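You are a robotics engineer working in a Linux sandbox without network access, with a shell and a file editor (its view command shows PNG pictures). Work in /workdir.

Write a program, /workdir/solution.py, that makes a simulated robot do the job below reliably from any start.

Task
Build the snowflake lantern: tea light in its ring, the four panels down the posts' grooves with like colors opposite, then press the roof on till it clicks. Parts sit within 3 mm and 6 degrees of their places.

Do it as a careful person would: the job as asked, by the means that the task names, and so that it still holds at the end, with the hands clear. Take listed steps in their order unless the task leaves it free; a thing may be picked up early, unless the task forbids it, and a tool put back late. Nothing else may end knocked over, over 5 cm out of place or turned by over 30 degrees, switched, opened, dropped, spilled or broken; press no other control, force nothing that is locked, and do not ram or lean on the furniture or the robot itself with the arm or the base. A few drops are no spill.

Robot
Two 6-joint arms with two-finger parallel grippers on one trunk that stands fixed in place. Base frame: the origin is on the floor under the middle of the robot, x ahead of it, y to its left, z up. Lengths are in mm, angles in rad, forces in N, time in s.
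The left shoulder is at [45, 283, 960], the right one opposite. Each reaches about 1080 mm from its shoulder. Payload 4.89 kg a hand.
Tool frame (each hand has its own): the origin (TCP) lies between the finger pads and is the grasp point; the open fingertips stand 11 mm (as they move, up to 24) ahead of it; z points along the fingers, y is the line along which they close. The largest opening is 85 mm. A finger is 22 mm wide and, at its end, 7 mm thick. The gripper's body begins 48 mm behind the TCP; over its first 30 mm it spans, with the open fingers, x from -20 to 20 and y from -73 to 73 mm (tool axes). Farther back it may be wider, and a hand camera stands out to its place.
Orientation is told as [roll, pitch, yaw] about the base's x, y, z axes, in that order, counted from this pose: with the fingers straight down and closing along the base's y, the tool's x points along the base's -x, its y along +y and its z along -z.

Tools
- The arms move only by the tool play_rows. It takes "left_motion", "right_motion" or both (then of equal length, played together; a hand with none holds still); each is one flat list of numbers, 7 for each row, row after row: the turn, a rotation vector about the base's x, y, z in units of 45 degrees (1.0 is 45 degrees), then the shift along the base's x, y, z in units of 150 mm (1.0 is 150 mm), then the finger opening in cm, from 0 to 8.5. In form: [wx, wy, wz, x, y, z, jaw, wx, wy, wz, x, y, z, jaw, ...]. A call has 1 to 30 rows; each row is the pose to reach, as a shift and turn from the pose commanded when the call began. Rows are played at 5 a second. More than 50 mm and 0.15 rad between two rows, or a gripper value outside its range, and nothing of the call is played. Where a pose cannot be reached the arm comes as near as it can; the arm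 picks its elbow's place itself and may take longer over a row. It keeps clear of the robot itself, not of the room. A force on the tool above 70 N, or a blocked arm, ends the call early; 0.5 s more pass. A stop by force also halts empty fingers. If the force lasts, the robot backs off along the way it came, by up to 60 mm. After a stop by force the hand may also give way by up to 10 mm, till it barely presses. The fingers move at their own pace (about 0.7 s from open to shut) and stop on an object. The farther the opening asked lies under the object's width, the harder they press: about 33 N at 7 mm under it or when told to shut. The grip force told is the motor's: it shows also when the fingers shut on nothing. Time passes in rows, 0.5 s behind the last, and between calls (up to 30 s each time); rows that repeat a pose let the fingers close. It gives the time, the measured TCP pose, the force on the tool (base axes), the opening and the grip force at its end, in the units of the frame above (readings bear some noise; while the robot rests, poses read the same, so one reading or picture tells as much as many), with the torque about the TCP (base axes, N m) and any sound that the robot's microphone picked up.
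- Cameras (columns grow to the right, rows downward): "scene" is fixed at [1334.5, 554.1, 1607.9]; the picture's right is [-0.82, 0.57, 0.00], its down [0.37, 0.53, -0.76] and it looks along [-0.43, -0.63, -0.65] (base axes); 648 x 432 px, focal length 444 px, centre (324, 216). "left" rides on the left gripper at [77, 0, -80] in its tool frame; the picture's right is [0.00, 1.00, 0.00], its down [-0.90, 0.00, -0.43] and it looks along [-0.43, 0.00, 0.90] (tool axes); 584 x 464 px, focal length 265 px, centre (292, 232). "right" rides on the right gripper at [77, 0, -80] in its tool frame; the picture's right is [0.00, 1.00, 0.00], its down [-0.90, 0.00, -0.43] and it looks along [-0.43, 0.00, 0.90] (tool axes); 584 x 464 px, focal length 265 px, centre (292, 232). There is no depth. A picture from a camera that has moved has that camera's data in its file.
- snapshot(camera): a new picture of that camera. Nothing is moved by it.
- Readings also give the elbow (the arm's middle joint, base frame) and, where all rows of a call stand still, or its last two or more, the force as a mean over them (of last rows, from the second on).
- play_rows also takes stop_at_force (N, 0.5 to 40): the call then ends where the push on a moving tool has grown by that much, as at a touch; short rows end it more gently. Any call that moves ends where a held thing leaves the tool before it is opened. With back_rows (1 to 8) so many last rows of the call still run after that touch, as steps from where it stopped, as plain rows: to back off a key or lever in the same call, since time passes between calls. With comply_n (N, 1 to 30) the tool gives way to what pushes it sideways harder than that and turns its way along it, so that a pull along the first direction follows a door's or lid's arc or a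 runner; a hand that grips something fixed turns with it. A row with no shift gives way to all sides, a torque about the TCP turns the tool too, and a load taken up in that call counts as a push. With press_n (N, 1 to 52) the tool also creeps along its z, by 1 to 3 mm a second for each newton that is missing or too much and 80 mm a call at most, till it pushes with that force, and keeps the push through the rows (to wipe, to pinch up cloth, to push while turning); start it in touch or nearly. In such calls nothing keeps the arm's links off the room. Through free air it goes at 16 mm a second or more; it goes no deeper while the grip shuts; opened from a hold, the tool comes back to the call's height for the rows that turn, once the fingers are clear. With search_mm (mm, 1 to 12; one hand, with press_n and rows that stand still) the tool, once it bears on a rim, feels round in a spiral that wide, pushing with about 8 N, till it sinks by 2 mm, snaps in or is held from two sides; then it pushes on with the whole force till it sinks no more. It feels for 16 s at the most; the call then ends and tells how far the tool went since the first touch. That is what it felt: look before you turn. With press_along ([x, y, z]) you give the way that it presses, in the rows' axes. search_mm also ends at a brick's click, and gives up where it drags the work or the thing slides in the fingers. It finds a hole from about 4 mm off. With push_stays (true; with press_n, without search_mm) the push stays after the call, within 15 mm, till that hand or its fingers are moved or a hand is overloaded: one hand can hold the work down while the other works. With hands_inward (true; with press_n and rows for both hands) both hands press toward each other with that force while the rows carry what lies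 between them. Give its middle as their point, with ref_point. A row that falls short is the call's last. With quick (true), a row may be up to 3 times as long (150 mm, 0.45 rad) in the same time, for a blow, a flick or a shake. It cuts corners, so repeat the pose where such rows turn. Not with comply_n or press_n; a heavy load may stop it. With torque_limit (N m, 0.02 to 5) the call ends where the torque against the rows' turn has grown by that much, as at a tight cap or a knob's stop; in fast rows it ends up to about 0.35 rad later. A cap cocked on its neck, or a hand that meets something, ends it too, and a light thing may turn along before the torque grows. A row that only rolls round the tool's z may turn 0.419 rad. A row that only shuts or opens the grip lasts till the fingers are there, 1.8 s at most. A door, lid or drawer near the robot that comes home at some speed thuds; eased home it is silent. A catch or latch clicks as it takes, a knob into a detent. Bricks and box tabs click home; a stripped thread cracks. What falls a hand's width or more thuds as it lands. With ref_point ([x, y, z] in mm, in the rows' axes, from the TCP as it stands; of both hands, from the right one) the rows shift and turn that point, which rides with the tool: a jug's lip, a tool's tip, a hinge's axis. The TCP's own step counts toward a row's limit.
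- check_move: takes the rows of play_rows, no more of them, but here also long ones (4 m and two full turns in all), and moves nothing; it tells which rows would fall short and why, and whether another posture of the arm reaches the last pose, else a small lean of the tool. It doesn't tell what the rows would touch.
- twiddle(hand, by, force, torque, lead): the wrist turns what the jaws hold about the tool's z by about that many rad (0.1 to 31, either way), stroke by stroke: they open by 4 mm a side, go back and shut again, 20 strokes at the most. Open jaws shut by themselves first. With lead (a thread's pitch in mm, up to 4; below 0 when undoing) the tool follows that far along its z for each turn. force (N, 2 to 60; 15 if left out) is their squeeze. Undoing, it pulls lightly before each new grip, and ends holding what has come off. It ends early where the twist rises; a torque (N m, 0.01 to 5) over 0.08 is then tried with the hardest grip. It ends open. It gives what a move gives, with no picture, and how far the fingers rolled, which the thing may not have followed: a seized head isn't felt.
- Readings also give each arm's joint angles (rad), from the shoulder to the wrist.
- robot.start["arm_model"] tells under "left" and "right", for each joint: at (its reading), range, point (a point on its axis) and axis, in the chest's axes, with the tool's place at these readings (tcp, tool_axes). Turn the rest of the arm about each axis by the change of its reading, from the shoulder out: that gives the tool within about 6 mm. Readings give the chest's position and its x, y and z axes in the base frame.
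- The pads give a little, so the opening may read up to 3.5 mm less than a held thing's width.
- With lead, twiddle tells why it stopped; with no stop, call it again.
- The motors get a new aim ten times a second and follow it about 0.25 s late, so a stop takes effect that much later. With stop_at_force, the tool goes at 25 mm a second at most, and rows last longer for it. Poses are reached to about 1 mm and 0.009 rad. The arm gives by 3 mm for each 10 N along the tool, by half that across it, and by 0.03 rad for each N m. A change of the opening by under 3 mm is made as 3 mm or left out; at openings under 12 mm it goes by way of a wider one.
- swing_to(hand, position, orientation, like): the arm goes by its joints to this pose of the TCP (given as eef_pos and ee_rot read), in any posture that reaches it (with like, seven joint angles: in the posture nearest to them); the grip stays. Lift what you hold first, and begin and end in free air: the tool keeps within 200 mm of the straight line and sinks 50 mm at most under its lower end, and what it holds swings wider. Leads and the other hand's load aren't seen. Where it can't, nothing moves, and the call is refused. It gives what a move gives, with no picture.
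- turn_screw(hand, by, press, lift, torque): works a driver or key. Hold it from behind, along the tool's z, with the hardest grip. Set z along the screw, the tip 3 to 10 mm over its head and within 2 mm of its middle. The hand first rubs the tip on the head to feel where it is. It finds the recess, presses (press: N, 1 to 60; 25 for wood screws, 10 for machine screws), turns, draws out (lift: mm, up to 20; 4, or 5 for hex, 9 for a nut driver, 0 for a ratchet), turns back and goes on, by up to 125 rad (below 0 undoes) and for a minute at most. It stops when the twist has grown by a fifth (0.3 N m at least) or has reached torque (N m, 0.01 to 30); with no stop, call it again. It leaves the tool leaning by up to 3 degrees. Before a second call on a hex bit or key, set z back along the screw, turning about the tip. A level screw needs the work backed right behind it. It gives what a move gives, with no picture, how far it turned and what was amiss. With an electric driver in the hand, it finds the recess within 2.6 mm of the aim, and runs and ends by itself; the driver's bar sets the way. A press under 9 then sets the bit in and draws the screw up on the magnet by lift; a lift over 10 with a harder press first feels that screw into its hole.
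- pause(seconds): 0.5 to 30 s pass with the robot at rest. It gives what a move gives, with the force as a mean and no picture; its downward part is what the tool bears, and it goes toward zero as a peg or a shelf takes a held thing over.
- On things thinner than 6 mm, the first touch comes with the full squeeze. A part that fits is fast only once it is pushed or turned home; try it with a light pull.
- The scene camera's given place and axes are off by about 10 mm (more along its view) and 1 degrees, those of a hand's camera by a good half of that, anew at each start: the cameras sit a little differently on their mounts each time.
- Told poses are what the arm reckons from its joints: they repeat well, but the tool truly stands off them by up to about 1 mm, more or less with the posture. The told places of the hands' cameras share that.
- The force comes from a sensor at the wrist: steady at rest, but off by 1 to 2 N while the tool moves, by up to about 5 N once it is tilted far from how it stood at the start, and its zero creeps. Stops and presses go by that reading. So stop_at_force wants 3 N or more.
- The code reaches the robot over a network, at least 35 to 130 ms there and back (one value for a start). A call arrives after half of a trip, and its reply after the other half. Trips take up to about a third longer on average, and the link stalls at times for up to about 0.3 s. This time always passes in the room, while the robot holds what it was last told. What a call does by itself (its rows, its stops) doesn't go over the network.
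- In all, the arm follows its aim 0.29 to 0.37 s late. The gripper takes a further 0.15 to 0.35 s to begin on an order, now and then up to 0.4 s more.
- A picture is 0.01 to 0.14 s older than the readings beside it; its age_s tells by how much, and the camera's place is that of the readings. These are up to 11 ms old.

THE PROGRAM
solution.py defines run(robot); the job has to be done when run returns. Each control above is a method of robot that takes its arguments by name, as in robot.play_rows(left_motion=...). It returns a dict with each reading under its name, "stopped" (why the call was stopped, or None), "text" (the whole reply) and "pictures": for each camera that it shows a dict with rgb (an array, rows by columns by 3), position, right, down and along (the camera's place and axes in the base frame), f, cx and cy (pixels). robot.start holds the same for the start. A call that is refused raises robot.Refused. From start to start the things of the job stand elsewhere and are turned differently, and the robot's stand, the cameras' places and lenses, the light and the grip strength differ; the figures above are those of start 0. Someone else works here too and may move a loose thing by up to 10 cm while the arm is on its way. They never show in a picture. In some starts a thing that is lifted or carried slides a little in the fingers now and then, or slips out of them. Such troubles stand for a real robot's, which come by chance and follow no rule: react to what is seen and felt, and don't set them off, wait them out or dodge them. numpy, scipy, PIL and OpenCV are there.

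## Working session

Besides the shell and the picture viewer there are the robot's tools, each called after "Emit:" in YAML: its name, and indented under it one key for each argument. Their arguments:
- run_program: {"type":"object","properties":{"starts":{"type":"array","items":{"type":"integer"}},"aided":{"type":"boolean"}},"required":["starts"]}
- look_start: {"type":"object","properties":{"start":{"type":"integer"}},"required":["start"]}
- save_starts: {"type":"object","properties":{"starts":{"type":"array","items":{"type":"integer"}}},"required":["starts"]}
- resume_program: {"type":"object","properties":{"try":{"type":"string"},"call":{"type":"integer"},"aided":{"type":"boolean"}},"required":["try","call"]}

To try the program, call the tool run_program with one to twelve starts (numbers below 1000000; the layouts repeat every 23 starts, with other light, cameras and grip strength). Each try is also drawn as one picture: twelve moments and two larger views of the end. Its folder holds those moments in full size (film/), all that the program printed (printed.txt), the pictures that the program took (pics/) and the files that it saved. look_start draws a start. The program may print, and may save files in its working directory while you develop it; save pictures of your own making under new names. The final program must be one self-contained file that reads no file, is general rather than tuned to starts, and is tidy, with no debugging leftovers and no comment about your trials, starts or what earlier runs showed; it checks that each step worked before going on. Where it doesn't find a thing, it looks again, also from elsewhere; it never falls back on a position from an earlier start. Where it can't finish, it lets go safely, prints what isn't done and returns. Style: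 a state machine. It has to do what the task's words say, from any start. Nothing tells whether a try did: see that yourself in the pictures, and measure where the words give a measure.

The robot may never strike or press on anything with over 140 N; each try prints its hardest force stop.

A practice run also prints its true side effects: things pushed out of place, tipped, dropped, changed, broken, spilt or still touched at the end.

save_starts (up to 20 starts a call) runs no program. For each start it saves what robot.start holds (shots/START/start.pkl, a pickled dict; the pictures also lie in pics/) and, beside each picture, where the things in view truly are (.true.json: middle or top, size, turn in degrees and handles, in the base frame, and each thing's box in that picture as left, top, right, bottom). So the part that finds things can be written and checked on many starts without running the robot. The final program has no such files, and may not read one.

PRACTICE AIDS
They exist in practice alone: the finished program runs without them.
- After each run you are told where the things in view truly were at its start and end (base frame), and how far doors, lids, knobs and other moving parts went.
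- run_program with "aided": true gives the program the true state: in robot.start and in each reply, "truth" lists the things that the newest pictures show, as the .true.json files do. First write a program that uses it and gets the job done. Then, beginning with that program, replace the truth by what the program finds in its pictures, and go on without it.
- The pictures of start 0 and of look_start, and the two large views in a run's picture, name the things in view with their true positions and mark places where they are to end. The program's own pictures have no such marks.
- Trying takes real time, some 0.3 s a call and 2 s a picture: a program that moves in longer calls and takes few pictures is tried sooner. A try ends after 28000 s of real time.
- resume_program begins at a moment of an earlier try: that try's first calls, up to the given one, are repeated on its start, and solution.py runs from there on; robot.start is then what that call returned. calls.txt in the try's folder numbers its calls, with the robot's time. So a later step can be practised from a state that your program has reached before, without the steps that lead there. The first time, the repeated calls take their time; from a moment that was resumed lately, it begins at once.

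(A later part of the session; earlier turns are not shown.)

```bash
cd /workdir && wc -l src/* && cat src/a_geometry.py src/b_fit.py
```

```text
  288 src/a_geometry.py
  218 src/b_fit.py
   66 src/c_find.py
  147 src/d_arm.py
  216 src/e_parts.py
  139 src/f_plan.py
  329 src/g_job.py
 1403 total
"""Builds the snowflake lantern: tea light, four panels, roof.

Every part is known by its shape. Its pose comes from fitting the shape's
edges to the pictures of the hand cameras. While one hand holds a part over its
place, the other hand looks on, so that part and lantern are measured together.
Lengths are in mm, angles in degrees, poses are 4 x 4 matrices.
"""
import itertools
from collections import Counter, namedtuple
from functools import cached_property, lru_cache

import cv2
import numpy as np
from numpy.linalg import inv, norm
from scipy.optimize import least_squares
from scipy.spatial import ConvexHull
from scipy.spatial.distance import cdist
from scipy.spatial.transform import Rotation

# ---------------------------------------------------------------- poses

X, Y, Z = np.eye(3)


def shift(*offset):
    matrix = np.eye(4)
    matrix[:3, 3] = np.ravel(offset)
    return matrix


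def rotation(vector):
    """The turn by a rotation vector in degrees."""
    matrix = np.eye(4)
    matrix[:3, :3] = cv2.Rodrigues(np.radians(np.asarray(vector, float)))[0]
    return matrix


def twist(six):
    return shift(six[:3]) @ rotation(six[3:])


def untwist(pose):
    return np.r_[pose[:3, 3], Rotation.from_matrix(pose[:3, :3]).as_rotvec(degrees=True)]


def carry(pose, points):
    return np.asarray(points, float) @ pose[:3, :3].T + pose[:3, 3]


def placed(pose, position):
    """The orientation of pose at another position."""
    return shift(position - pose[:3, 3]) @ pose


def unit(vector):
    return vector / np.maximum(norm(vector, axis=-1, keepdims=True), 1e-9)


def angle(a, b):
    return np.degrees(np.arctan2(norm(np.cross(a, b)), np.dot(a, b)))


def swing(a, b):
    """The shortest turn from direction a to direction b, as a rotation vector."""
    return unit(np.cross(a, b)) * angle(a, b)


def gap(a, b):
    """Distance and angle between two poses."""
    six = untwist(inv(a) @ b)
    return norm(six[:3]), norm(six[3:])


def heading(vector):
    return np.degrees(np.arctan2(vector[1], vector[0]))


def span(limit, step):
    count = int(limit / step)
    return np.arange(-count, count + 1) * float(step)


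# ---------------------------------------------------------------- shapes

FINGERS_DOWN = rotation(180 * Y)


def box(x0, x1, y0, y1, z0, z1):
    return np.array(list(itertools.product((x0, x1), (y0, y1), (z0, z1))), float)


def circle(radius, z, count):
    turn = np.arange(count) * 2 * np.pi / count
    return np.c_[radius * np.cos(turn), radius * np.sin(turn), np.full(count, float(z))]


def cylinder(radius, z0, z1):
    return np.vstack([circle(radius, z0, 12), circle(radius, z1, 12)])


def square(half, z):
    return np.array([(half, half, z), (-half, half, z), (-half, -half, z), (half, -half, z)], float)


def line(a, b, count):
    """Samples of a straight edge: rows of point and direction."""
    a, b = np.asarray(a, float), np.asarray(b, float)
    share = ((np.arange(count) + 0.5) / count - 0.5) * max(0.2, 1 - 2 / norm(b - a)) + 0.5
    return np.c_[a + share[:, None] * (b - a), np.tile(unit(b - a), (count, 1))]


def outline(corners, count):
    return np.vstack([line(a, b, count) for a, b in zip(corners, np.roll(corners, -1, 0))])


def rim(radius, z, count):
    points = circle(radius, z, count)
    return np.c_[points, unit(np.cross(Z, points))]


class Shape:
    """Convex solids, the edges that pictures show of them, and round flanks."""

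    def __init__(self, solids, edges=(), flanks=()):
        self.solids = solids
        self.edges = np.vstack([np.empty((0, 6)), *edges])
        self.flanks = flanks
        faces = [np.unique(ConvexHull(solid).equations.round(5), axis=0) for solid in solids]
        self.planes = np.vstack(faces)
        self.firsts = np.cumsum([0] + [len(face) for face in faces[:-1]])
        self.corners = np.vstack(solids)

    def features(self, eye):
        """The edge samples for a camera at eye, and whether they are bright stripes."""
        samples = [self.edges]
        for (r0, z0), (r1, z1), count in self.flanks:
            slope = (r1 - r0) / (z1 - z0)
            cosine = (r0 + slope * (eye[2] - z0)) / max(norm(eye[:2]), 1e-6)
            for side in (1, -1) if abs(cosine) < 0.95 else ():
                turn = np.arctan2(eye[1], eye[0]) + side * np.arccos(cosine)
                out = np.array([np.cos(turn), np.sin(turn), 0])
                samples.append(line(r0 * out + z0 * Z, r1 * out + z1 * Z, count))
        return np.vstack(samples), False

    def hides(self, points, eye, grow):
        """Which points are hidden from the eye by the solids, grown by so much."""
        depth = points @ self.planes[:, :3].T + self.planes[:, 3] - grow
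        rate = (eye - points) @ self.planes[:, :3].T + 1e-12
        cross = -depth / rate
        enter = np.maximum.reduceat(np.where(rate < 0, cross, 0), self.firsts, axis=1)
        leave = np.minimum.reduceat(np.where(rate > 0, cross, 1), self.firsts, axis=1)
        return (np.maximum(enter, 0) < np.minimum(leave, 1)).any(1)

    def distance(self, points):
        """For each point, a lower bound of its distance from the solids."""
        depth = points @ self.planes[:, :3].T + self.planes[:, 3]
        return np.maximum.reduceat(depth, self.firsts, axis=1).min(1)

    @cached_property
    def skin(self):
        """Points all over the surface, for clearance checks."""
        points = []
        for solid in self.solids:
            for a, b, c in solid[ConvexHull(solid).simplices]:
                count = int(max(norm(a - b), norm(b - c), norm(c - a)) / 4) + 1
                i, j = np.triu_indices(count + 1)
                points.append(a + np.outer(i, b - c) / count + np.outer(j, c - a) / count)
        points = np.vstack(points)
        keep = np.unique(np.floor(points / 6), axis=0, return_index=True)[1]
        return np.vstack([points[keep], self.corners])


# The lantern's frame has its origin under the middle of its base, on the board.
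FLOOR, POST_TOP = 11.3, 107.0
GROOVE_LINE, RING_RADIUS, RING_TOP = 41.0, 19.05, 18.0
BOARD_HALF, BOARD_THICKNESS = np.array([95.0, 280.0]), 9.0
RACKS = [np.array([x, y, 0.0]) for y in (114, 222) for x in (-44, 44)]
RACK_TOP = 16.0
PANEL_HALF, PANEL_HEIGHT = 38.0, 94.0
LIGHT_RADIUS, LIGHT_BODY, LIGHT_HEIGHT = 18.4, 16.1, 35.0
ROOF_HALF, ROOF_SEAT, KNOB_RADIUS, KNOB_FOOT, KNOB_TOP = 56.25, 100.0, 8.0, 37.6, 55.0


def base_shape():
    inner, outer, lip, cheek, deep = 35.1, 46.95, 39.6, 42.4, 38.5
    section = np.array([(inner, inner), (lip, inner), (lip, deep), (cheek, deep), (cheek, inner),
                        (outer, inner), (outer, outer), (inner, outer), (inner, cheek),
                        (deep, cheek), (deep, lip), (inner, lip)])
    solids = [box(-52, 52, -52, 52, 0, FLOOR)]
    edges = [outline(square(52, FLOOR), 20), rim(RING_RADIUS, RING_TOP, 32), rim(22.25, RING_TOP, 32)]
    for signs in itertools.product((1, -1), repeat=2):
        corners = section * signs
        for i, corner in enumerate(corners):
            edges.append(line([*corner, POST_TOP], [*corners[(i + 1) % 12], POST_TOP], 5 if i in (5, 6) else 1))
            if i in (0, 1, 4, 5, 6, 7, 8, 11):
                edges.append(line([*corner, FLOOR], [*corner, POST_TOP], 10))
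        for part in ((inner, lip, inner, lip), (deep, outer, deep, outer),
                     (cheek, outer, inner, outer), (inner, outer, cheek, outer)):
            solids.append(box(*part, 0, POST_TOP) * [*signs, 1])
    return Shape(solids, edges)


def board_shape():
    (a, b), low = BOARD_HALF, -BOARD_THICKNESS
    racks = [box(-7, 7, -45, 45, 0, RACK_TOP) + rack for rack in RACKS]
    return Shape([box(-a, a, -b, b, low, 0), box(-170, 900, -900, 900, low - 30, low), *racks])


def light_shape():
    flame = [(2.6, LIGHT_BODY + 1), (4.0, 22.0), (0.8, LIGHT_HEIGHT - 0.5)]
    return Shape([cylinder(LIGHT_RADIUS, 0, LIGHT_BODY), np.vstack([circle(*ring, 6) for ring in flame])],
                 [rim(LIGHT_RADIUS, LIGHT_BODY, 48), rim(LIGHT_RADIUS, 1, 40)],
                 [((LIGHT_RADIUS, 1), (LIGHT_RADIUS, LIGHT_BODY - 1), 5), ((4.3, 24.0), (1.85, 33.0), 5)])


def roof_shape():
    eave, peak = square(ROOF_HALF, 9.65), square(7.0, KNOB_FOOT)
    return Shape([np.vstack([square(ROOF_HALF, 7.0), eave, peak]), box(-50, 50, -50, 50, 0, 7.5),
                  cylinder(KNOB_RADIUS, KNOB_FOOT - 1, KNOB_TOP)],
                 [outline(eave, 20), rim(KNOB_RADIUS - 0.5, KNOB_TOP, 12),
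                  *[line(a, b, 8) for a, b in zip(eave, peak)]],
                 [((KNOB_RADIUS, KNOB_FOOT + 2), (KNOB_RADIUS, KNOB_TOP - 2), 6)])


class PanelShape(Shape):
    """A sheet in the x-z plane, standing on its origin. Its rim shows a pale core."""

    RIM = np.array([(-PANEL_HALF, 0, 0), (PANEL_HALF, 0, 0),
                    (PANEL_HALF, 0, PANEL_HEIGHT), (-PANEL_HALF, 0, PANEL_HEIGHT)])

    def __init__(self):
        super().__init__([box(-PANEL_HALF, PANEL_HALF, -1, 1, 0, PANEL_HEIGHT)], [outline(self.RIM, 24)])

    def features(self, eye):
        samples = self.edges.copy()
        sight = unit(eye - samples[:, :3])
        facing = (np.cross(samples[:, 3:], -Y) * sight).sum(1)
        if abs(unit(eye - PANEL_HEIGHT / 2 * Z)[1]) < 0.17:
            return samples[facing > 0.15], True
        samples[:, 1] = np.sign(eye[1]) * np.where(facing > 0, 0.4, 1.0)
        return samples, False


def fingertips(opening):
    """How far the fingertips stand ahead of the TCP."""
    return 24 - 13 * (opening / 85) ** 2


@lru_cache(maxsize=None)
def hand_shape(opening, with_camera=True):
    tip, pad = fingertips(opening), opening / 2
    finger = [box(-11, 11, pad, pad + 7, tip - 38, tip), box(-10, 10, pad + 6, pad + 14, tip - 42, tip - 6),
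              np.vstack([box(-14, 14, pad, pad + 16, tip - 40, tip - 37),
                         box(-15, 15, pad, pad + 34, tip - 52, tip - 46),
                         box(-20, 20, 3, 66 + 0.08 * opening, -82, -66)])]
    solids = finger + [solid * [1, -1, 1] for solid in finger]
    solids += [box(-20, 20, -42, 42, -105, -48), cylinder(43, -290, -100), box(-57, -30, -19, 19, -128, -82)]
    return Shape(solids + [box(35, 100, -16, 16, -125, -80)] * with_camera)


BASE, BOARD, LIGHT, ROOF, PANEL = base_shape(), board_shape(), light_shape(), roof_shape(), PanelShape()


class Body:
    """A shape at a pose."""

    def __init__(self, shape, pose):
        self.shape, self.pose = shape, pose

    def hides(self, points, eye, grow):
        local = inv(self.pose)
        return self.shape.hides(carry(local, points), carry(local, eye), grow)

    def distance(self, points):
        return self.shape.distance(carry(inv(self.pose), points))


def clearance(shape, pose, obstacles, enough=15.0):
    """How near the shape at this pose comes to the obstacles, up to enough."""
    points = carry(pose, shape.skin)
    least = enough
    for body in obstacles:
        local, corners = carry(inv(body.pose), points), body.shape.corners
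        near = local[((local > corners.min(0) - least) & (local < corners.max(0) + least)).all(1)]
        if len(near):
            least = min(least, body.shape.distance(near).min())
    return least


# ---------------------------------------------------------------- fitting shapes to pictures

Fit = namedtuple("Fit", "support count")


class View:
    """A picture, its camera's pose, and the hands that stand in its way."""

    def __init__(self, picture, mount=np.eye(4), hands=(), tool=None):
        axes = np.array([picture["right"], picture["down"], picture["along"]], float).T
        self.told = shift(picture["position"])
        self.told[:3, :3] = Rotation.from_matrix(axes).as_matrix()
        self.pose = self.told @ mount
        self.focal = picture["f"]
        self.centre = np.array([picture["cx"], picture["cy"]]) - 0.5
        rgb = np.asarray(picture["rgb"], np.float32)
        self.rgb = rgb * np.float32(170 / max(np.percentile(rgb, 90), 20))
        self.size = np.array(rgb.shape[1::-1])
        self.hands, self.tool = hands, tool

    @property
    def eye(self):
        return self.pose[:3, 3]

    def project(self, points):
        local = (points - self.eye) @ self.pose[:3, :3]
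        return local[..., :2] / np.maximum(local[..., 2:], 1e-3) * self.focal + self.centre

    def ray(self, pixel):
        return unit(self.pose[:3, :3] @ np.r_[(np.asarray(pixel) - self.centre) / self.focal, 1])

    def inside(self, pixels):
        return ((pixels > 4) & (pixels < self.size - 5)).all(-1)

    def sees(self, points, scene, body=None):
        """Which points lie in the picture and are not hidden."""
        seen = self.inside(self.project(points))
        blockers = [(hand, 1.5) for hand in self.hands]
        blockers += [(other, -0.3 if other is body or other.shape is BOARD else 0.5) for other in scene]
        for blocker, grow in blockers:
            if seen.any():
                seen[seen] = ~blocker.hides(points[seen], self.eye, grow)
        return seen

    def read(self, image, pixels):
        """An image of this view's size at whole pixels."""
        at = np.clip(np.rint(pixels), 0, self.size - 1).astype(int)
        return image[at[..., 1], at[..., 0]]

    def features(self, body, scene):
        """The body's edge samples in sight: points, pixels, normals in the picture, stripe or not."""
        samples, stripe = body.shape.features(carry(inv(body.pose), self.eye))
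        points, along = carry(body.pose, samples[:, :3]), samples[:, 3:] @ body.pose[:3, :3].T
        seen = self.sees(points, [body] + [other for other in scene if other is not body], body)
        seen &= norm(np.cross(unit(points - self.eye), along), axis=1) > 0.12
        points, pixels = points[seen], self.project(points[seen])
        along = unit(self.project(points + 0.1 * along[seen]) - pixels)
        return points, pixels, along[:, ::-1] * [-1, 1], stripe

    @cached_property
    def contrast(self):
        """How clear an edge is at each pixel, for eight directions of its normal."""
        smooth = cv2.GaussianBlur(self.rgb, (0, 0), 1.0)
        dx, dy = cv2.Sobel(smooth, -1, 1, 0) / 8, cv2.Sobel(smooth, -1, 0, 1) / 8
        across = np.dstack([norm(dx * np.cos(turn) + dy * np.sin(turn), axis=2)
                            for turn in np.arange(8, dtype=np.float32) * np.float32(np.pi / 8)])
        clear = np.maximum(across - np.roll(across, 4, axis=2), 0)
        return clear / (clear + 10)

    @cached_property
    def colours(self):
        """Masks of the colours that the parts have."""
        red, green, blue = np.log(cv2.GaussianBlur(self.rgb, (0, 0), 0.8) + 8).transpose(2, 0, 1)
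        warm, sunny = red - green, green - blue
        masks = {"red": (warm > 0.55) & (sunny < 0.3),
                 "green": (warm < -0.28) & (sunny > 0.05),
                 "yellow": (warm > 0.05) & (warm < 0.45) & (sunny > 0.33),
                 "white": (np.abs(warm + 0.02) < 0.09) & (np.abs(sunny) < 0.1) & (green > 4.7),
                 "cream": (np.abs(warm - 0.02) < 0.1) & (np.abs(sunny - 0.11) < 0.13) & (green > 4.2)}
        masks["panel"] = masks["red"] | masks["green"]
        return masks

    def shows(self, colour, points):
        """Whether the picture has this colour at each of the points."""
        pixels = self.project(points)
        return self.read(self.colours[colour], pixels) & self.inside(pixels)

    def blobs(self, colour, height, smallest, largest):
        """Where patches of a colour lie if they are at that height, for sizes in a range (mm)."""
        _, _, stats, middles = cv2.connectedComponentsWithStats(self.colours[colour].astype(np.uint8))
        found = []
        for area, middle in zip(stats[1:, cv2.CC_STAT_AREA], middles[1:]):
            ray = self.ray(middle)
            if area >= 5 and ray[2] < -0.2:
                point = self.eye + ray * (height - self.eye[2]) / ray[2]
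                size = np.sqrt(area) * ((point - self.eye) @ self.pose[:3, 2]) / self.focal
                found += [point] * bool(smallest < size < largest)
        return found

    def find_edges(self, pixels, normals, reach, stripe):
        """How far along each normal the picture's edge or stripe lies, and how clear it is."""
        steps = span(reach + 2, 0.5)
        profile = 0
        for aside in (-1, 0, 1):
            at = (pixels + aside * normals[:, ::-1] * [-1, 1])[:, None] + steps[:, None] * normals[:, None]
            profile += cv2.remap(self.rgb, at.astype(np.float32), None, cv2.INTER_CUBIC,
                                 borderMode=cv2.BORDER_REPLICATE) / 3
        if stripe:
            pale = profile.min(2)
            signal = np.maximum(pale[:, 3:-3] - (pale[:, :-6] + pale[:, 6:]) / 2, 0)
            signal *= pale[:, 3:-3] > np.maximum(pale[:, :-6], pale[:, 6:]) - 0.5 * signal
            steps = steps[3:-3]
        else:
            signal = norm(profile[:, 2:] - profile[:, :-2], axis=2)
            steps = steps[1:-1]
        middle = signal[:, 1:-1]
        peaks = (middle >= signal[:, :-2]) & (middle > signal[:, 2:]) & (middle > 7)
        merit = peaks * np.sqrt(middle) * np.exp(-0.5 * (steps[1:-1] / reach) ** 2)
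        rows, best = np.arange(len(pixels)), merit.argmax(1) + 1
        before, peak, after = (signal[rows, best + k] for k in (-1, 0, 1))
        offset = steps[best] + 0.25 * (before - after) / np.minimum(before - 2 * peak + after, -1e-6)
        return offset, peak * (merit.max(1) > 0)

    def agreement(self, body, scene):
        """The share of the body's edge samples that the picture confirms, and their number."""
        _, pixels, normals, stripe = self.features(body, scene)
        if not len(pixels):
            return Fit(0.0, 0)
        offset, strength = self.find_edges(pixels, normals, 1.5, stripe)
        return Fit(float(np.mean((np.abs(offset) < 0.8) & (strength > 0))), len(pixels))


def agreement(body, views, scene):
    fits = [view.agreement(body, scene) for view in views]
    count = sum(fit.count for fit in fits)
    return Fit(sum(fit.support * fit.count for fit in fits) / max(count, 1), count)


def colour_share(colour, points, views, scene):
    """The share of those points in sight that have the colour; None if hardly any are in sight."""
    hits = np.concatenate([view.shows(colour, points[view.sees(points, scene)]) for view in views])
    return hits.mean() if len(hits) >= 3 else None


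def edge_scores(body, views, scene, moves):
    """For each small move of the body in the room, how well its edges then lie on the pictures'."""
    total, count = np.zeros(len(moves)), 0
    for view in views:
        points, _, normals, _ = view.features(body, scene)
        every = max(1, len(points) // 150)
        points, normals = points[::every], normals[::every]
        direction = np.rint(np.arctan2(normals[:, 1], normals[:, 0]) * 8 / np.pi).astype(int) % 8
        pixels = view.project(points @ moves[:, :3, :3].transpose(0, 2, 1) + moves[:, None, :3, 3])
        at = np.clip(np.rint(pixels), 0, view.size - 1).astype(int)
        total += (view.contrast[at[..., 1], at[..., 0], direction] * view.inside(pixels)).sum(1)
        count += len(points)
    return total / max(count, 1)


def search(body, views, scene, *ranges, frame=None):
    """Moves the body to the best of a grid of shifts and turns (six ranges) in a frame, or in its own."""
    frame = body.pose if frame is None else frame
    grid = np.array(list(itertools.product(*ranges)), float)
    moves = np.tile(np.eye(4), (len(grid), 1, 1))
    moves[:, :3, :3] = Rotation.from_rotvec(grid[:, 3:], degrees=True).as_matrix()
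    moves[:, :3, 3] = grid[:, :3]
    moves = frame @ moves @ inv(frame)
    scores = np.concatenate([edge_scores(body, views, scene, moves[i:i + 4000])
                             for i in range(0, len(moves), 4000)])
    body.pose = moves[scores.argmax()] @ body.pose
    return scores.max()


def adjust(bodies, views, scene, doubts, reaches=(4, 3, 2.5, 2, 1.5, 1.5)):
    """Fits poses to the edges of the bodies in the views.

    doubts names the bodies and views that may move, each with six standard
    deviations in its own frame. Returns the covariance of them all.
    """
    free = list(doubts)
    starts = [thing.pose for thing in free]
    prior = np.diag(np.concatenate([np.asarray(doubts[thing], float) ** -2 for thing in free]))
    normal = prior
    for reach in reaches:
        rows, misses, weights = [np.empty((0, len(prior)))], [[]], [[]]
        for view, body in itertools.product(views, bodies):
            points, pixels, normals, stripe = view.features(body, scene)
            if not len(points):
                continue
            offset, strength = view.find_edges(pixels, normals, reach, stripe)
            local = (points - view.eye) @ view.pose[:3, :3]
            slope = np.c_[normals, -(normals * local[:, :2]).sum(1) / local[:, 2]] * view.focal / local[:, 2:]
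            slope = slope @ view.pose[:3, :3].T
            row = np.zeros((len(points), len(prior)))
            for thing, sign in ((body, 1), (view, -1)):
                if thing in doubts:
                    axes, i = thing.pose[:3, :3], 6 * free.index(thing)
                    lever = np.radians(np.cross(points - thing.pose[:3, 3], slope))
                    row[:, i:i + 6] = sign * np.c_[slope @ axes, lever @ axes]
            rows.append(row)
            misses.append(offset)
            weights.append(strength / (strength + 15))
        rows, misses, weights = np.vstack(rows), np.concatenate(misses), np.concatenate(weights)
        drift = np.concatenate([untwist(inv(start) @ thing.pose) for start, thing in zip(starts, free)])
        step = np.zeros(len(prior))
        for _ in range(5):
            weighted = rows.T * weights / (1 + ((misses - rows @ step) / (0.3 * reach)) ** 2) / 0.6 ** 2
            normal = weighted @ rows + prior
            step = np.linalg.solve(normal, weighted @ misses - prior @ drift)
        for i, thing in enumerate(free):
            thing.pose = thing.pose @ twist(step[6 * i:6 * i + 6])
    return inv(normal)


def doubt(mm, degrees):
    return [mm] * 3 + [degrees] * 3
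```

```bash
cd /workdir && cat src/c_find.py src/d_arm.py
```

```text
# ---------------------------------------------------------------- finding the lantern

IN_RACKS = [shift(rack) @ rotation(90 * Z) for rack in RACKS]
PANEL_FACE = np.array([(x, 0, z) for x in (-32, 32) for z in (28, 48, 68, 88)] + [(0, 0, 89)], float)
STILL = [0]


def spot_lantern(view):
    """The pose at which a white floor and four racked panels match the picture's colours best."""
    floor = np.vstack([circle(10, FLOOR, 4), circle(30, FLOOR, 8)])
    places = np.stack(np.meshgrid(span(350, 7) + 750, span(500, 7), span(100, 20) + 800), -1).reshape(-1, 3)
    places = places[view.shows("white", places + FLOOR * Z)]
    places = places[view.shows("white", places[:, None] + floor).mean(1) > 0.6]
    best, best_pose = 0.0, None
    for yaw in range(0, 360, 4):
        turn, rest, score = rotation(yaw * Z), places, np.zeros(len(places))
        for rack in IN_RACKS:
            share = view.shows("panel", rest[:, None] + carry(turn @ rack, PANEL_FACE)).mean(1)
            rest, score = rest[share > 0.3], (score + share)[share > 0.3]
        score += view.shows("white", rest[:, None] + carry(turn, outline(square(47, FLOOR), 4)[:, :3])).mean(1)
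        if len(rest) and score.max() > best:
            best, best_pose = score.max(), shift(rest[score.argmax()]) @ turn
    return best_pose


def fixtures(pose):
    """The board and the racked panels that go with a lantern at this pose."""
    return [Body(BOARD, pose)] + [Body(PANEL, pose @ rack) for rack in IN_RACKS]


class Sighting:
    """Where an arm's camera stood, seen from the lantern's base, and how sure that is."""

    def __init__(self, arm, view, guess, rough):
        base, scene = Body(BASE, guess), fixtures(guess)
        if rough:
            search(base, [view], scene, span(24, 2), span(24, 2), span(32, 4), STILL, STILL, span(4, 2))
        search(base, [view], scene, span(8, 1), span(8, 1), span(9, 1.5), STILL, STILL, STILL)
        scene = fixtures(base.pose)
        covariance = adjust([base], [view], scene, {view: doubt(10, 1.5)}, (3, 2.5, 2, 2, 1.5, 1.5, 1.5))
        fit = view.agreement(base, scene)
        self.good = fit.support > 0.66 and fit.count > 100
        self.arm, self.view, self.camera = arm, view, inv(base.pose) @ view.pose
        self.weight = inv(np.linalg.cholesky(covariance + np.diag(doubt(0.3, 0.05)) ** 2))


def calibrate(arms, sightings, guess):
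    """Finds how the cameras sit on their mounts, and returns the pose of the lantern's base."""
    doubts = np.array([200, 200, 200, 0.3, 0.3, 30] + doubt(6, 0.5) * len(arms))

    def misses(values):
        base, *mounts = (twist(six) for six in values.reshape(-1, 6))
        return np.concatenate([values / doubts] + [
            seen.weight @ untwist(inv(guess @ base @ seen.camera) @ seen.view.told @ mounts[arms.index(seen.arm)])
            for seen in sightings])

    solution = least_squares(misses, np.zeros(len(doubts)), loss="soft_l1", f_scale=2)
    base, *mounts = (twist(six) for six in solution.x.reshape(-1, 6))
    for arm, mount in zip(arms, mounts):
        arm.mount = mount
    base = guess @ base
    base = shift(base[:3, 3]) @ rotation(heading(base[:3, 0]) * Z)
    for seen in sightings:
        seen.view.pose = base @ seen.camera
    return base

# ---------------------------------------------------------------- arms

CAMERA = np.array([77.0, 0.0, -80.0])
CLEAR_SIGHT = unit(np.array([-0.22, 0.0, 1.0]))


def tool_pose(position, yaw, lean):
    """Fingers down and turned by yaw, then leaned so that they point away from the camera's side."""
    return shift(position) @ rotation(yaw * Z) @ rotation(-lean * Y) @ FINGERS_DOWN


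def looking_at(target, yaw, lean, distance):
    """The tool pose whose camera has the target in the part of its picture that the fingers leave free."""
    return tool_pose(target, yaw, lean) @ shift(-CAMERA - distance * CLEAR_SIGHT)


def between(a, b, share):
    """A pose on the way from a to b. The wrist never winds through the backward direction."""
    parts = []
    for pose in (a, b):
        tilt = swing(-Z, pose[:3, 2])
        parts.append(np.r_[pose[:3, 3], tilt, heading(-(rotation(-tilt) @ pose)[:3, 0])])
    mix = parts[0] + share * (parts[1] - parts[0])
    return shift(mix[:3]) @ rotation(mix[3:6]) @ rotation(mix[6] * Z) @ FINGERS_DOWN


def way(a, b, step=40.0):
    """The poses from a to b, at most one row apart."""
    halves = [between(a, b, k / 8) for k in range(9)]
    turn = max(gap(p, q)[1] for p, q in zip(halves, halves[1:])) * 8
    count = int(max(gap(a, b)[0] / step, turn / 7.5)) + 1
    return [between(a, b, k / count) for k in range(1, count + 1)]


class Reach:
    """What an arm can reach with its elbow up, and where its links then lie, from the robot's arm model."""

    def __init__(self, model, chest):
        points, axes = np.array(model["point"]) + chest, np.array(model["axis"])
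        self.foot = points[0]
        self.offsets = (points - points[0]) @ axes[1]
        self.hand = (np.array(model["tcp"]) + chest - points[5]) @ model["tool_axes"][2]
        self.wrist = abs((points[6] - points[5]) @ axes[5])
        self.upper, self.fore = (norm(np.cross(points[j] - points[i], axes[1])) for i, j in ((1, 3), (3, 4)))

    def plane(self, pose):
        """The normal of the arm's plane, the wrist's direction, and the forearm's end as seen from the shoulder."""
        centre = pose[:3, 3] - self.hand * pose[:3, 2] - self.foot
        bearing = np.arctan2(centre[1], centre[0]) - np.arcsin(self.offsets[5] / max(norm(centre[:2]), 250))
        across = np.array([-np.sin(bearing), np.cos(bearing), 0])
        out = np.cross(pose[:3, 2], across)
        return across, out, centre - self.wrist * unit(out) - self.offsets[5] * across

    def spare(self, pose):
        """The length that the arm has to spare at this pose; below 0 it is out of reach."""
        _, out, end = self.plane(pose)
        if norm(end[:2]) < 200 or norm(out) < 0.45 or angle(unit(out), -pose[:3, 0]) > 150:
            return -100.0
        return self.upper + self.fore - norm(end)

    def links(self, pose):
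        """Points along the middle of the arm's links."""
        across, out, end = self.plane(pose)
        along = min(self.upper, (self.upper ** 2 - self.fore ** 2 + end @ end) / (2 * norm(end)))
        elbow = along * unit(end) + np.sqrt(self.upper ** 2 - along ** 2) * np.cross(unit(end), across)
        joints = [(0 * Z, 1), (elbow, 1), (elbow, 3), (end, 4), (end, 5), (end + self.wrist * unit(out), 5)]
        chain = [self.foot + point + self.offsets[joint] * across for point, joint in joints]
        chain.append(carry(pose, -60 * Z))
        return np.vstack([np.linspace(a, b, int(norm(b - a) / 30) + 2) for a, b in zip(chain, chain[1:])])


class Arm:
    """One arm with its hand and camera. Moves start from the measured pose."""

    def __init__(self, rig, name, side):
        self.rig, self.name, self.side = rig, name, side
        self.reach = Reach(rig.robot.start["arm_model"][name], np.array(rig.reading["chest position"]))
        self.mount = np.eye(4)
        self.jaw = 85.0
        self.home = tool_pose(self.reach.foot + [420, -60 * side, 170], 0, 0)

    @property
    def pose(self):
        turn = Rotation.from_euler("xyz", self.rig.reading[self.name + "_ee_rot"]).as_rotvec(degrees=True)
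        return shift(self.rig.reading[self.name + "_eef_pos"]) @ rotation(turn) @ FINGERS_DOWN

    @property
    def opening(self):
        return self.rig.reading[self.name + "_grip_width"]

    @property
    def force(self):
        return np.array(self.rig.reading[self.name + "_force"])

    def hand(self, with_camera=True):
        return Body(hand_shape(round(self.opening), with_camera), self.pose)

    def rows(self, poses):
        """The poses as rows that start from where the tool is."""
        start, rows = self.pose, []
        for pose in poses:
            turn = untwist(pose @ inv(start))[3:]
            rows += [*(turn / 45), *((pose[:3, 3] - start[:3, 3]) / 150), self.jaw / 10]
        return [float(value) for value in rows]

    def play(self, poses, **options):
        """Plays the poses and tells why they ended early, if they did: "stopped" or "short"."""
        for first in range(0, len(poses), 30):
            motion = {self.name + "_motion": self.rows(poses[first:first + 30])}
            reading = self.rig.reading = self.rig.robot.play_rows(**motion, **options)
            self.rig.clicked |= any(word in str(reading.get("heard")) for word in ("snap", "click"))
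            if reading["stopped"]:
                return "stopped"
            if "out of reach" in reading["text"]:
                return "short"
        return None

    def move(self, *goals, step=40.0, **options):
        poses, last = [], self.pose
        for goal in goals:
            poses += way(last, goal, step)
            last = goal
        return self.play(poses, **options)

    def slide(self, offset, step=40.0, **options):
        return self.move(shift(offset) @ self.pose, step=step, **options)

    def set_jaw(self, opening):
        self.jaw = opening
        self.play([self.pose])

    def look(self):
        picture = self.rig.robot.snapshot(camera=self.name)["pictures"][self.name]
        return View(picture, self.mount, [arm.hand(arm is not self) for arm in self.rig.arms], self.pose)


class Rig:
    """The robot with its latest reading."""

    def __init__(self, robot):
        self.robot, self.reading, self.clicked = robot, robot.start, False
        self.arms = [Arm(self, "left", 1), Arm(self, "right", -1)]

    def other(self, arm):
        return self.arms[arm is self.arms[0]]
```

```bash
cd /workdir && cat src/e_parts.py src/f_plan.py
```

```text
# ---------------------------------------------------------------- the parts

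Grip = namedtuple("Grip", "cost pose")
QUARTERS = [rotation(90 * k * Z) for k in range(4)]
GROOVES = [quarter @ shift(0, GROOVE_LINE, FLOOR) for quarter in QUARTERS]


def upended(point, direction):
    """A frame at the point with its z along the direction."""
    return shift(point) @ rotation(swing(Z, direction) if direction[2] > -0.999 else 180 * X)


def best_poses(scored, count):
    return [pose for _, pose in sorted(scored, key=lambda item: -item[0])[:count]]


class Part(Body):
    """A thing to be built in. Its pose is None as long as its place is unknown.

    Seats are told in the base's frame, rests in the board's, grips as tool poses in the part's frame.
    """

    def __init__(self, shape, name):
        super().__init__(shape, None)
        self.name, self.seat = name, None

    def confirmed(self, views, scene):
        """Whether the pictures show the part's edges and colours at its pose."""
        fit = agreement(self, views, scene)
        others = [body for body in scene if body is not self]
        shares = [colour_share(colour, carry(self.pose, points), views, others) for colour, points in self.paint]
        return fit.count >= 25 and fit.support > 0.55 and all(share is None or share > 0.5 for share in shares)

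    def refit(self, views, scene, leeway):
        """Corrects the pose by about so many mm; it stays as it was if the pictures do not show the part there."""
        before = self.pose
        if leeway > 1:
            search(self, views, scene, *[span(leeway, 1)] * 3, STILL, STILL, STILL)
        adjust([self], views, scene, {self: doubt(leeway, 1.5 * leeway)}, (4, 3, 2.5, 2, 1.5, 1.5))
        if not self.confirmed(views, scene):
            self.pose = before
        return self.pose is not before

    def spot(self, views, scene):
        """Looks for the part anywhere around the board."""
        self.pose = None
        for view in views:
            for pose in self.guesses(view, scene):
                self.pose = pose
                self.close_in(view, views, scene)
                if self.refit(views, scene, 3):
                    return True
                self.pose = None
        return False

    def close_in(self, view, views, scene):
        """Finds the distance and the tilt that one picture left open."""
        middle = carry(self.pose, self.middle)
        search(self, views, scene, span(2, 2), span(2, 2), span(24, 2), STILL, STILL, STILL,
               frame=upended(middle, unit(view.eye - middle)))
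        search(self, views, scene, *[span(2, 2)] * 3, *[span(self.tilt_doubt, self.tilt_doubt / 3)] * 2, STILL,
               frame=self.pose @ shift(self.middle))

    def patches(self, view, colour, scene, smallest, largest):
        board = scene.board.pose
        found = view.blobs(colour, board[2, 3] + self.middle[2], smallest, largest)
        return [point for point in found if (np.abs(carry(inv(board), point)[:2]) < BOARD_HALF + 200).all()]

    def error(self, seat):
        """How far (mm) and by how much (degrees) the part is off a seat."""
        return gap(seat @ shift(self.middle), self.pose @ shift(self.middle))

    def aligned(self, pose):
        """The part's pose, told as near to that one as its symmetry allows."""
        return self.pose

    def rests(self, grip):
        """Where it can be put down for a new grip."""
        return []


class Light(Part):
    middle = np.array([0, 0, 23.0])
    paint = [("yellow", np.array([(0, 0, z) for z in (21, 23, 25, 27)], float)), ("cream", circle(13, 12, 12))]
    tilt_doubt, width, opening, mouth = 15, 37.0, 50.0, RING_TOP
    AXES = [Z] + [rotation(turn * Z)[:3, :3] @ rotation(tilt * Y)[:3, 2]
                  for tilt, step in ((22, 60), (90, 20)) for turn in range(0, 360, step)]

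    def __init__(self):
        super().__init__(LIGHT, "tea light")

    def guesses(self, view, scene):
        scored = []
        for flame in self.patches(view, "yellow", scene, 2.5, 15):
            if view.shows("cream", flame + circle(9, -7, 12)).mean() < 0.4 or not view.sees(flame[None], scene)[0]:
                continue
            for axis in self.AXES:
                body = Body(LIGHT, upended(flame, axis) @ shift(-self.middle))
                score = search(body, [view], scene, span(3, 1), span(3, 1), span(20, 20), STILL, STILL, STILL,
                               frame=upended(flame, unit(view.eye - flame)))
                scored.append((score, body.pose))
        return best_poses(scored, 4)

    def error(self, seat):
        return gap(seat @ shift(8 * Z), self.pose @ shift(8 * Z))[0], angle(seat[:3, 2], self.pose[:3, 2])

    def aligned(self, pose):
        return self.pose @ rotation(heading((inv(self.pose) @ pose)[:3, 0]) * Z)

    def grips(self):
        """The fingertips stay high enough on its wall to leave room for the ring."""
        return [Grip(abs(lean) / 8, tool_pose([0, 0, 6.3 + 0.1 * abs(lean)], yaw, lean)
                     @ shift(-fingertips(self.width) * Z))
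                for yaw in range(0, 360, 15) for lean in range(-10, 46, 5)]

    def seats(self, grip):
        square_on = rotation(-heading(grip[:3, 1]) * Z)
        return [shift(FLOOR * Z) @ quarter @ square_on for quarter in QUARTERS]

    def rests(self, grip):
        places = [(x, y) for x in (-55, 0, 55) for y in (-240, -180, -120)] + [(-140, y) for y in (-200, -60, 80)]
        return [shift(x, y, -BOARD_THICKNESS * (abs(x) > BOARD_HALF[0])) @ placed(seat, 0)
                for x, y in places for seat in self.seats(grip)]


class Roof(Part):
    middle = np.array([0, 0, 20.0])
    paint = [("yellow", np.vstack([circle(44, 12, 16), circle(28, 20, 8)]))]
    tilt_doubt, width, opening, mouth = 9, 2 * KNOB_RADIUS, 36.0, POST_TOP

    def __init__(self):
        super().__init__(ROOF, "roof")

    def guesses(self, view, scene):
        scored = []
        for patch in self.patches(view, "yellow", scene, 40, 170):
            body = Body(ROOF, shift(patch - self.middle))
            score = search(body, [view], scene, span(33, 3), span(33, 3), STILL, STILL, STILL, span(45, 3))
            scored.append((score, body.pose))
        return best_poses(scored, 2)

    def grips(self):
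        return [Grip(lean / 6, tool_pose([0, 0, KNOB_FOOT + 2 + 0.15 * lean], yaw, lean)
                     @ shift(-fingertips(self.width) * Z))
                for yaw in range(0, 360, 15) for lean in range(0, 36, 5)]

    def seats(self, grip):
        return [shift(ROOF_SEAT * Z) @ quarter for quarter in QUARTERS]


class Panel(Part):
    middle = np.array([0, 0, PANEL_HEIGHT / 2])
    tilt_doubt, width, opening, mouth = 6, 2.0, 24.0, POST_TOP

    def __init__(self, colour="panel"):
        super().__init__(PANEL, "panel")
        self.colour, self.groove = colour, None

    @property
    def paint(self):
        return [(self.colour, PANEL_FACE)]

    def confirmed(self, views, scene):
        """Pictures that show it edge-on tell nothing of its colour."""
        facing = [view for view in views if abs(unit(carry(inv(self.pose), view.eye) - self.middle)[1]) > 0.17]
        fit = agreement(self, views, scene)
        return fit.count >= 20 and fit.support > 0.55 and (not facing or self.share(self.colour, facing, scene) > 0.5)

    def share(self, colour, views, scene):
        others = [body for body in scene if body is not self]
        share = colour_share(colour, carry(self.pose, PANEL_FACE), views, others)
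        return 1.0 if share is None else share

    def learn_colour(self, views, scene):
        self.colour = max(("red", "green"), key=lambda colour: self.share(colour, views, scene))
        return True

    def guesses(self, view, scene):
        places = [scene.board.pose @ rack for rack in IN_RACKS] + [scene.base.pose @ groove for groove in GROOVES]
        others = [body.pose for body in scene if body.shape is PANEL]
        return [place for place in places if all(gap(place, other)[0] > 15 for other in others)]

    def grips(self):
        return [Grip(lean / 10, tool_pose([0, 0, PANEL_HEIGHT - 8], yaw, lean))
                for yaw in (0, 180) for lean in range(0, 36, 5)]

    def seats(self, grip):
        return [GROOVES[self.groove] @ turn for turn in QUARTERS[::2]]


class Scene:
    """What is known of the things on the table. Iterating gives the bodies whose place is known."""

    def __init__(self):
        self.base, self.board = Body(BASE, None), Body(BOARD, None)
        self.light, self.panels, self.roof = Light(), [Panel() for _ in RACKS], Roof()
        self.parts = [self.light, *self.panels, self.roof]

    def __iter__(self):
        return (body for body in (self.base, self.board, *self.parts) if body.pose is not None)

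    def follow_base(self, views):
        """Fits the base, with what is built in, and the cameras to the pictures; tells whether it was found."""
        base, before = self.base, self.base.pose
        for reach, step, turn in ((0, 1, 0), (8, 1, 3), (120, 3, 24)):
            search(base, views, self, span(reach, step), span(reach, step), STILL, STILL, STILL, span(turn, 3))
            doubts = {base: [3, 3, 0.1, 0.02, 0.02, 2], **{view: doubt(1, 0.2) for view in views}}
            adjust([base], views, self, doubts, (3, 2.5, 2, 1.5))
            if agreement(base, views, self).support > 0.6:
                for part in self.parts:
                    if part.seat is not None:
                        part.pose = base.pose @ inv(before) @ part.pose
                return True
            base.pose = before
        return False

# ---------------------------------------------------------------- planning

Plan = namedtuple("Plan", "cost arm grip seat final")
HEADROOM, HOVER = 20.0, 4.0


def raised(pose, height):
    return shift(height * Z) @ pose


def eased(arm, pose):
    """The pose, with the fingers leaned outward as far as the arm needs to reach it."""
    outward = np.cross(-Z, unit((pose[:3, 3] - arm.reach.foot) * [1, 1, 0]))
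    for _ in range(25):
        if arm.reach.spare(pose) > 15:
            break
        pose = placed(rotation(2 * outward) @ pose, pose[:3, 3])
    return pose


class Planner:
    """Chooses grips, ways and viewpoints that are in reach and keep clear of the scene."""

    def __init__(self, arms, scene):
        self.arms, self.scene = arms, scene

    def aloft(self, arm, pose, load=None):
        """The pose raised till the hand and its load pass over everything on the board."""
        points = hand_shape(24).corners
        if load is not None:
            points = np.vstack([points, carry(load.pose, load.shape.corners)])
        for _ in range(3):
            lowest = carry(pose, points)[:, 2].min()
            pose = eased(arm, raised(pose, max(0, self.scene.board.pose[2, 3] + POST_TOP + HEADROOM - lowest)))
        return pose

    def route(self, arm, start, goal, load=None):
        """Waypoints up from the start, across, and down to the goal."""
        a, b = self.aloft(arm, start, load), self.aloft(arm, goal, load)
        across = [self.aloft(arm, between(a, b, k / 4), load) for k in (1, 2, 3) if gap(a, b)[0] > 60]
        return [a, *across, b, goal]

    def straight(self, pose):
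        """How far a part at this pose moves straight up or down: out of a rack, or out of the lantern."""
        x, y, z = carry(inv(self.scene.base.pose), pose[:3, 3])
        return POST_TOP + HOVER - z if max(abs(x), abs(y)) < 50 and z < POST_TOP else RACK_TOP + 8

    def reach_cost(self, arm, pose, grip):
        tool = pose @ grip
        spare = min(arm.reach.spare(tool), arm.reach.spare(raised(tool, self.straight(pose))))
        if spare < 4 or angle(tool[:3, 2], -Z) > 50:
            return np.inf
        return max(0, 32 - spare) ** 2 / 120 + (heading(-tool[:3, 0]) / 90) ** 4 / 4

    def room_cost(self, arm, part, pose, grip):
        """What it costs that hand and part come near other things on their way down to this pose."""
        others = [body for body in self.scene if body is not part]
        tool, load = pose @ grip, Body(part.shape, inv(grip))
        top = raised(tool, self.straight(pose))
        slanted = way(top, self.aloft(arm, top, load), 25)
        least = min(clearance(part.shape, at @ load.pose, others, 10) for at in slanted)
        for at in [tool, *way(tool, top, 25), *slanted]:
            if least > 1:
                least = min(least, clearance(hand_shape(part.opening), at, others, 10))
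        return (10 - least) ** 2 / 16 if least > 1 else np.inf

    def plan(self, part, final=True):
        """The best arm, grip and seat for the part, or with final false, a place to put it down."""
        options, frame = [], (self.scene.base if final else self.scene.board).pose
        for arm, grip in itertools.product(self.arms, part.grips()):
            cost = grip.cost + self.reach_cost(arm, part.pose, grip.pose)
            for seat in (part.seats if final else part.rests)(grip.pose) if cost < np.inf else ():
                total = cost + self.reach_cost(arm, frame @ seat, grip.pose)
                options += [Plan(total, arm, grip.pose, seat, final)] * bool(total < np.inf)
        best, at_start = Plan(np.inf, None, None, None, final), {}
        for option in sorted(options, key=lambda option: option.cost):
            if option.cost >= best.cost:
                break
            key = option.arm, id(option.grip)
            if key not in at_start:
                at_start[key] = self.room_cost(option.arm, part, part.pose, option.grip)
            cost = option.cost + at_start[key]
            if cost < best.cost:
                cost += self.room_cost(option.arm, part, frame @ option.seat, option.grip)
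            if cost < best.cost:
                best = option._replace(cost=cost)
        return best

    def share_grooves(self):
        """Gives each loose panel a free groove, with like colours opposite and easy reach."""
        loose = [panel for panel in self.scene.panels if panel.seat is None]
        taken = {panel.groove: panel for panel in self.scene.panels if panel.seat is not None}
        free = [groove for groove in range(4) if groove not in taken]
        costs = {}
        for panel, groove in itertools.product(loose, free):
            panel.groove = groove
            costs[panel, groove] = min(100, self.plan(panel).cost) if panel.pose is not None else 0

        def cost(order):
            sides = {**taken, **dict(zip(order, loose))}
            unlike = sum(sides[groove].colour != sides[groove + 2].colour for groove in (0, 1))
            return 1000 * unlike + sum(costs[panel, groove] for groove, panel in zip(order, loose))

        for groove, panel in zip(min(itertools.permutations(free), key=cost), loose):
            panel.groove = groove

    def viewpoints(self, arm, target, leans, distances):
        """Tool poses in reach from which the arm's camera sees the target, on the arm's own side."""
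        poses = [looking_at(target, *how) for how in itertools.product(span(90, 15), leans, distances)]
        return [pose for pose in poses if arm.reach.spare(pose) > 15 and (pose[1, 3] - target[1]) * arm.side > -40]

    def roomy(self, pose, bodies):
        return clearance(hand_shape(85), pose, bodies, 30) >= 30

    def lookout(self, helper, plan, part):
        """A pose from which the helper sees the part enter its seat, out of the working arm's way."""
        seat = self.scene.base.pose @ plan.seat
        entering = raised(seat, part.mouth - plan.seat[2, 3])
        tools = [eased(plan.arm, raised(seat @ plan.grip, rise))
                 for rise in np.linspace(0, POST_TOP + HEADROOM - plan.seat[2, 3], 3)]
        others = [body for body in self.scene if body is not part]
        target, points = entering[:3, 3], carry(entering, part.shape.edges[:, :3])

        def merit(pose):
            eye = carry(pose, CAMERA)
            hidden = np.any([body.hides(points, eye, 0) for body in others], axis=0)
            return (1 - hidden.mean()) * abs(unit(target - eye) @ tools[0][:3, 1]) - norm(target - eye) / 1500

        def apart(poses, working):
            return min(cdist(helper.reach.links(pose), plan.arm.reach.links(tool)).min()
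                       for pose in poses for tool in working) > 150

        hands = [Body(hand_shape(part.opening), tool) for tool in tools]
        for pose in sorted(self.viewpoints(helper, target, (20, 35, 50, 60), (200, 250, 300)), key=merit)[::-1]:
            if apart([pose], tools) and self.roomy(pose, others + hands) and \
                    apart(self.route(helper, helper.home, pose), tools[-1:]):
                return pose
        return None
```

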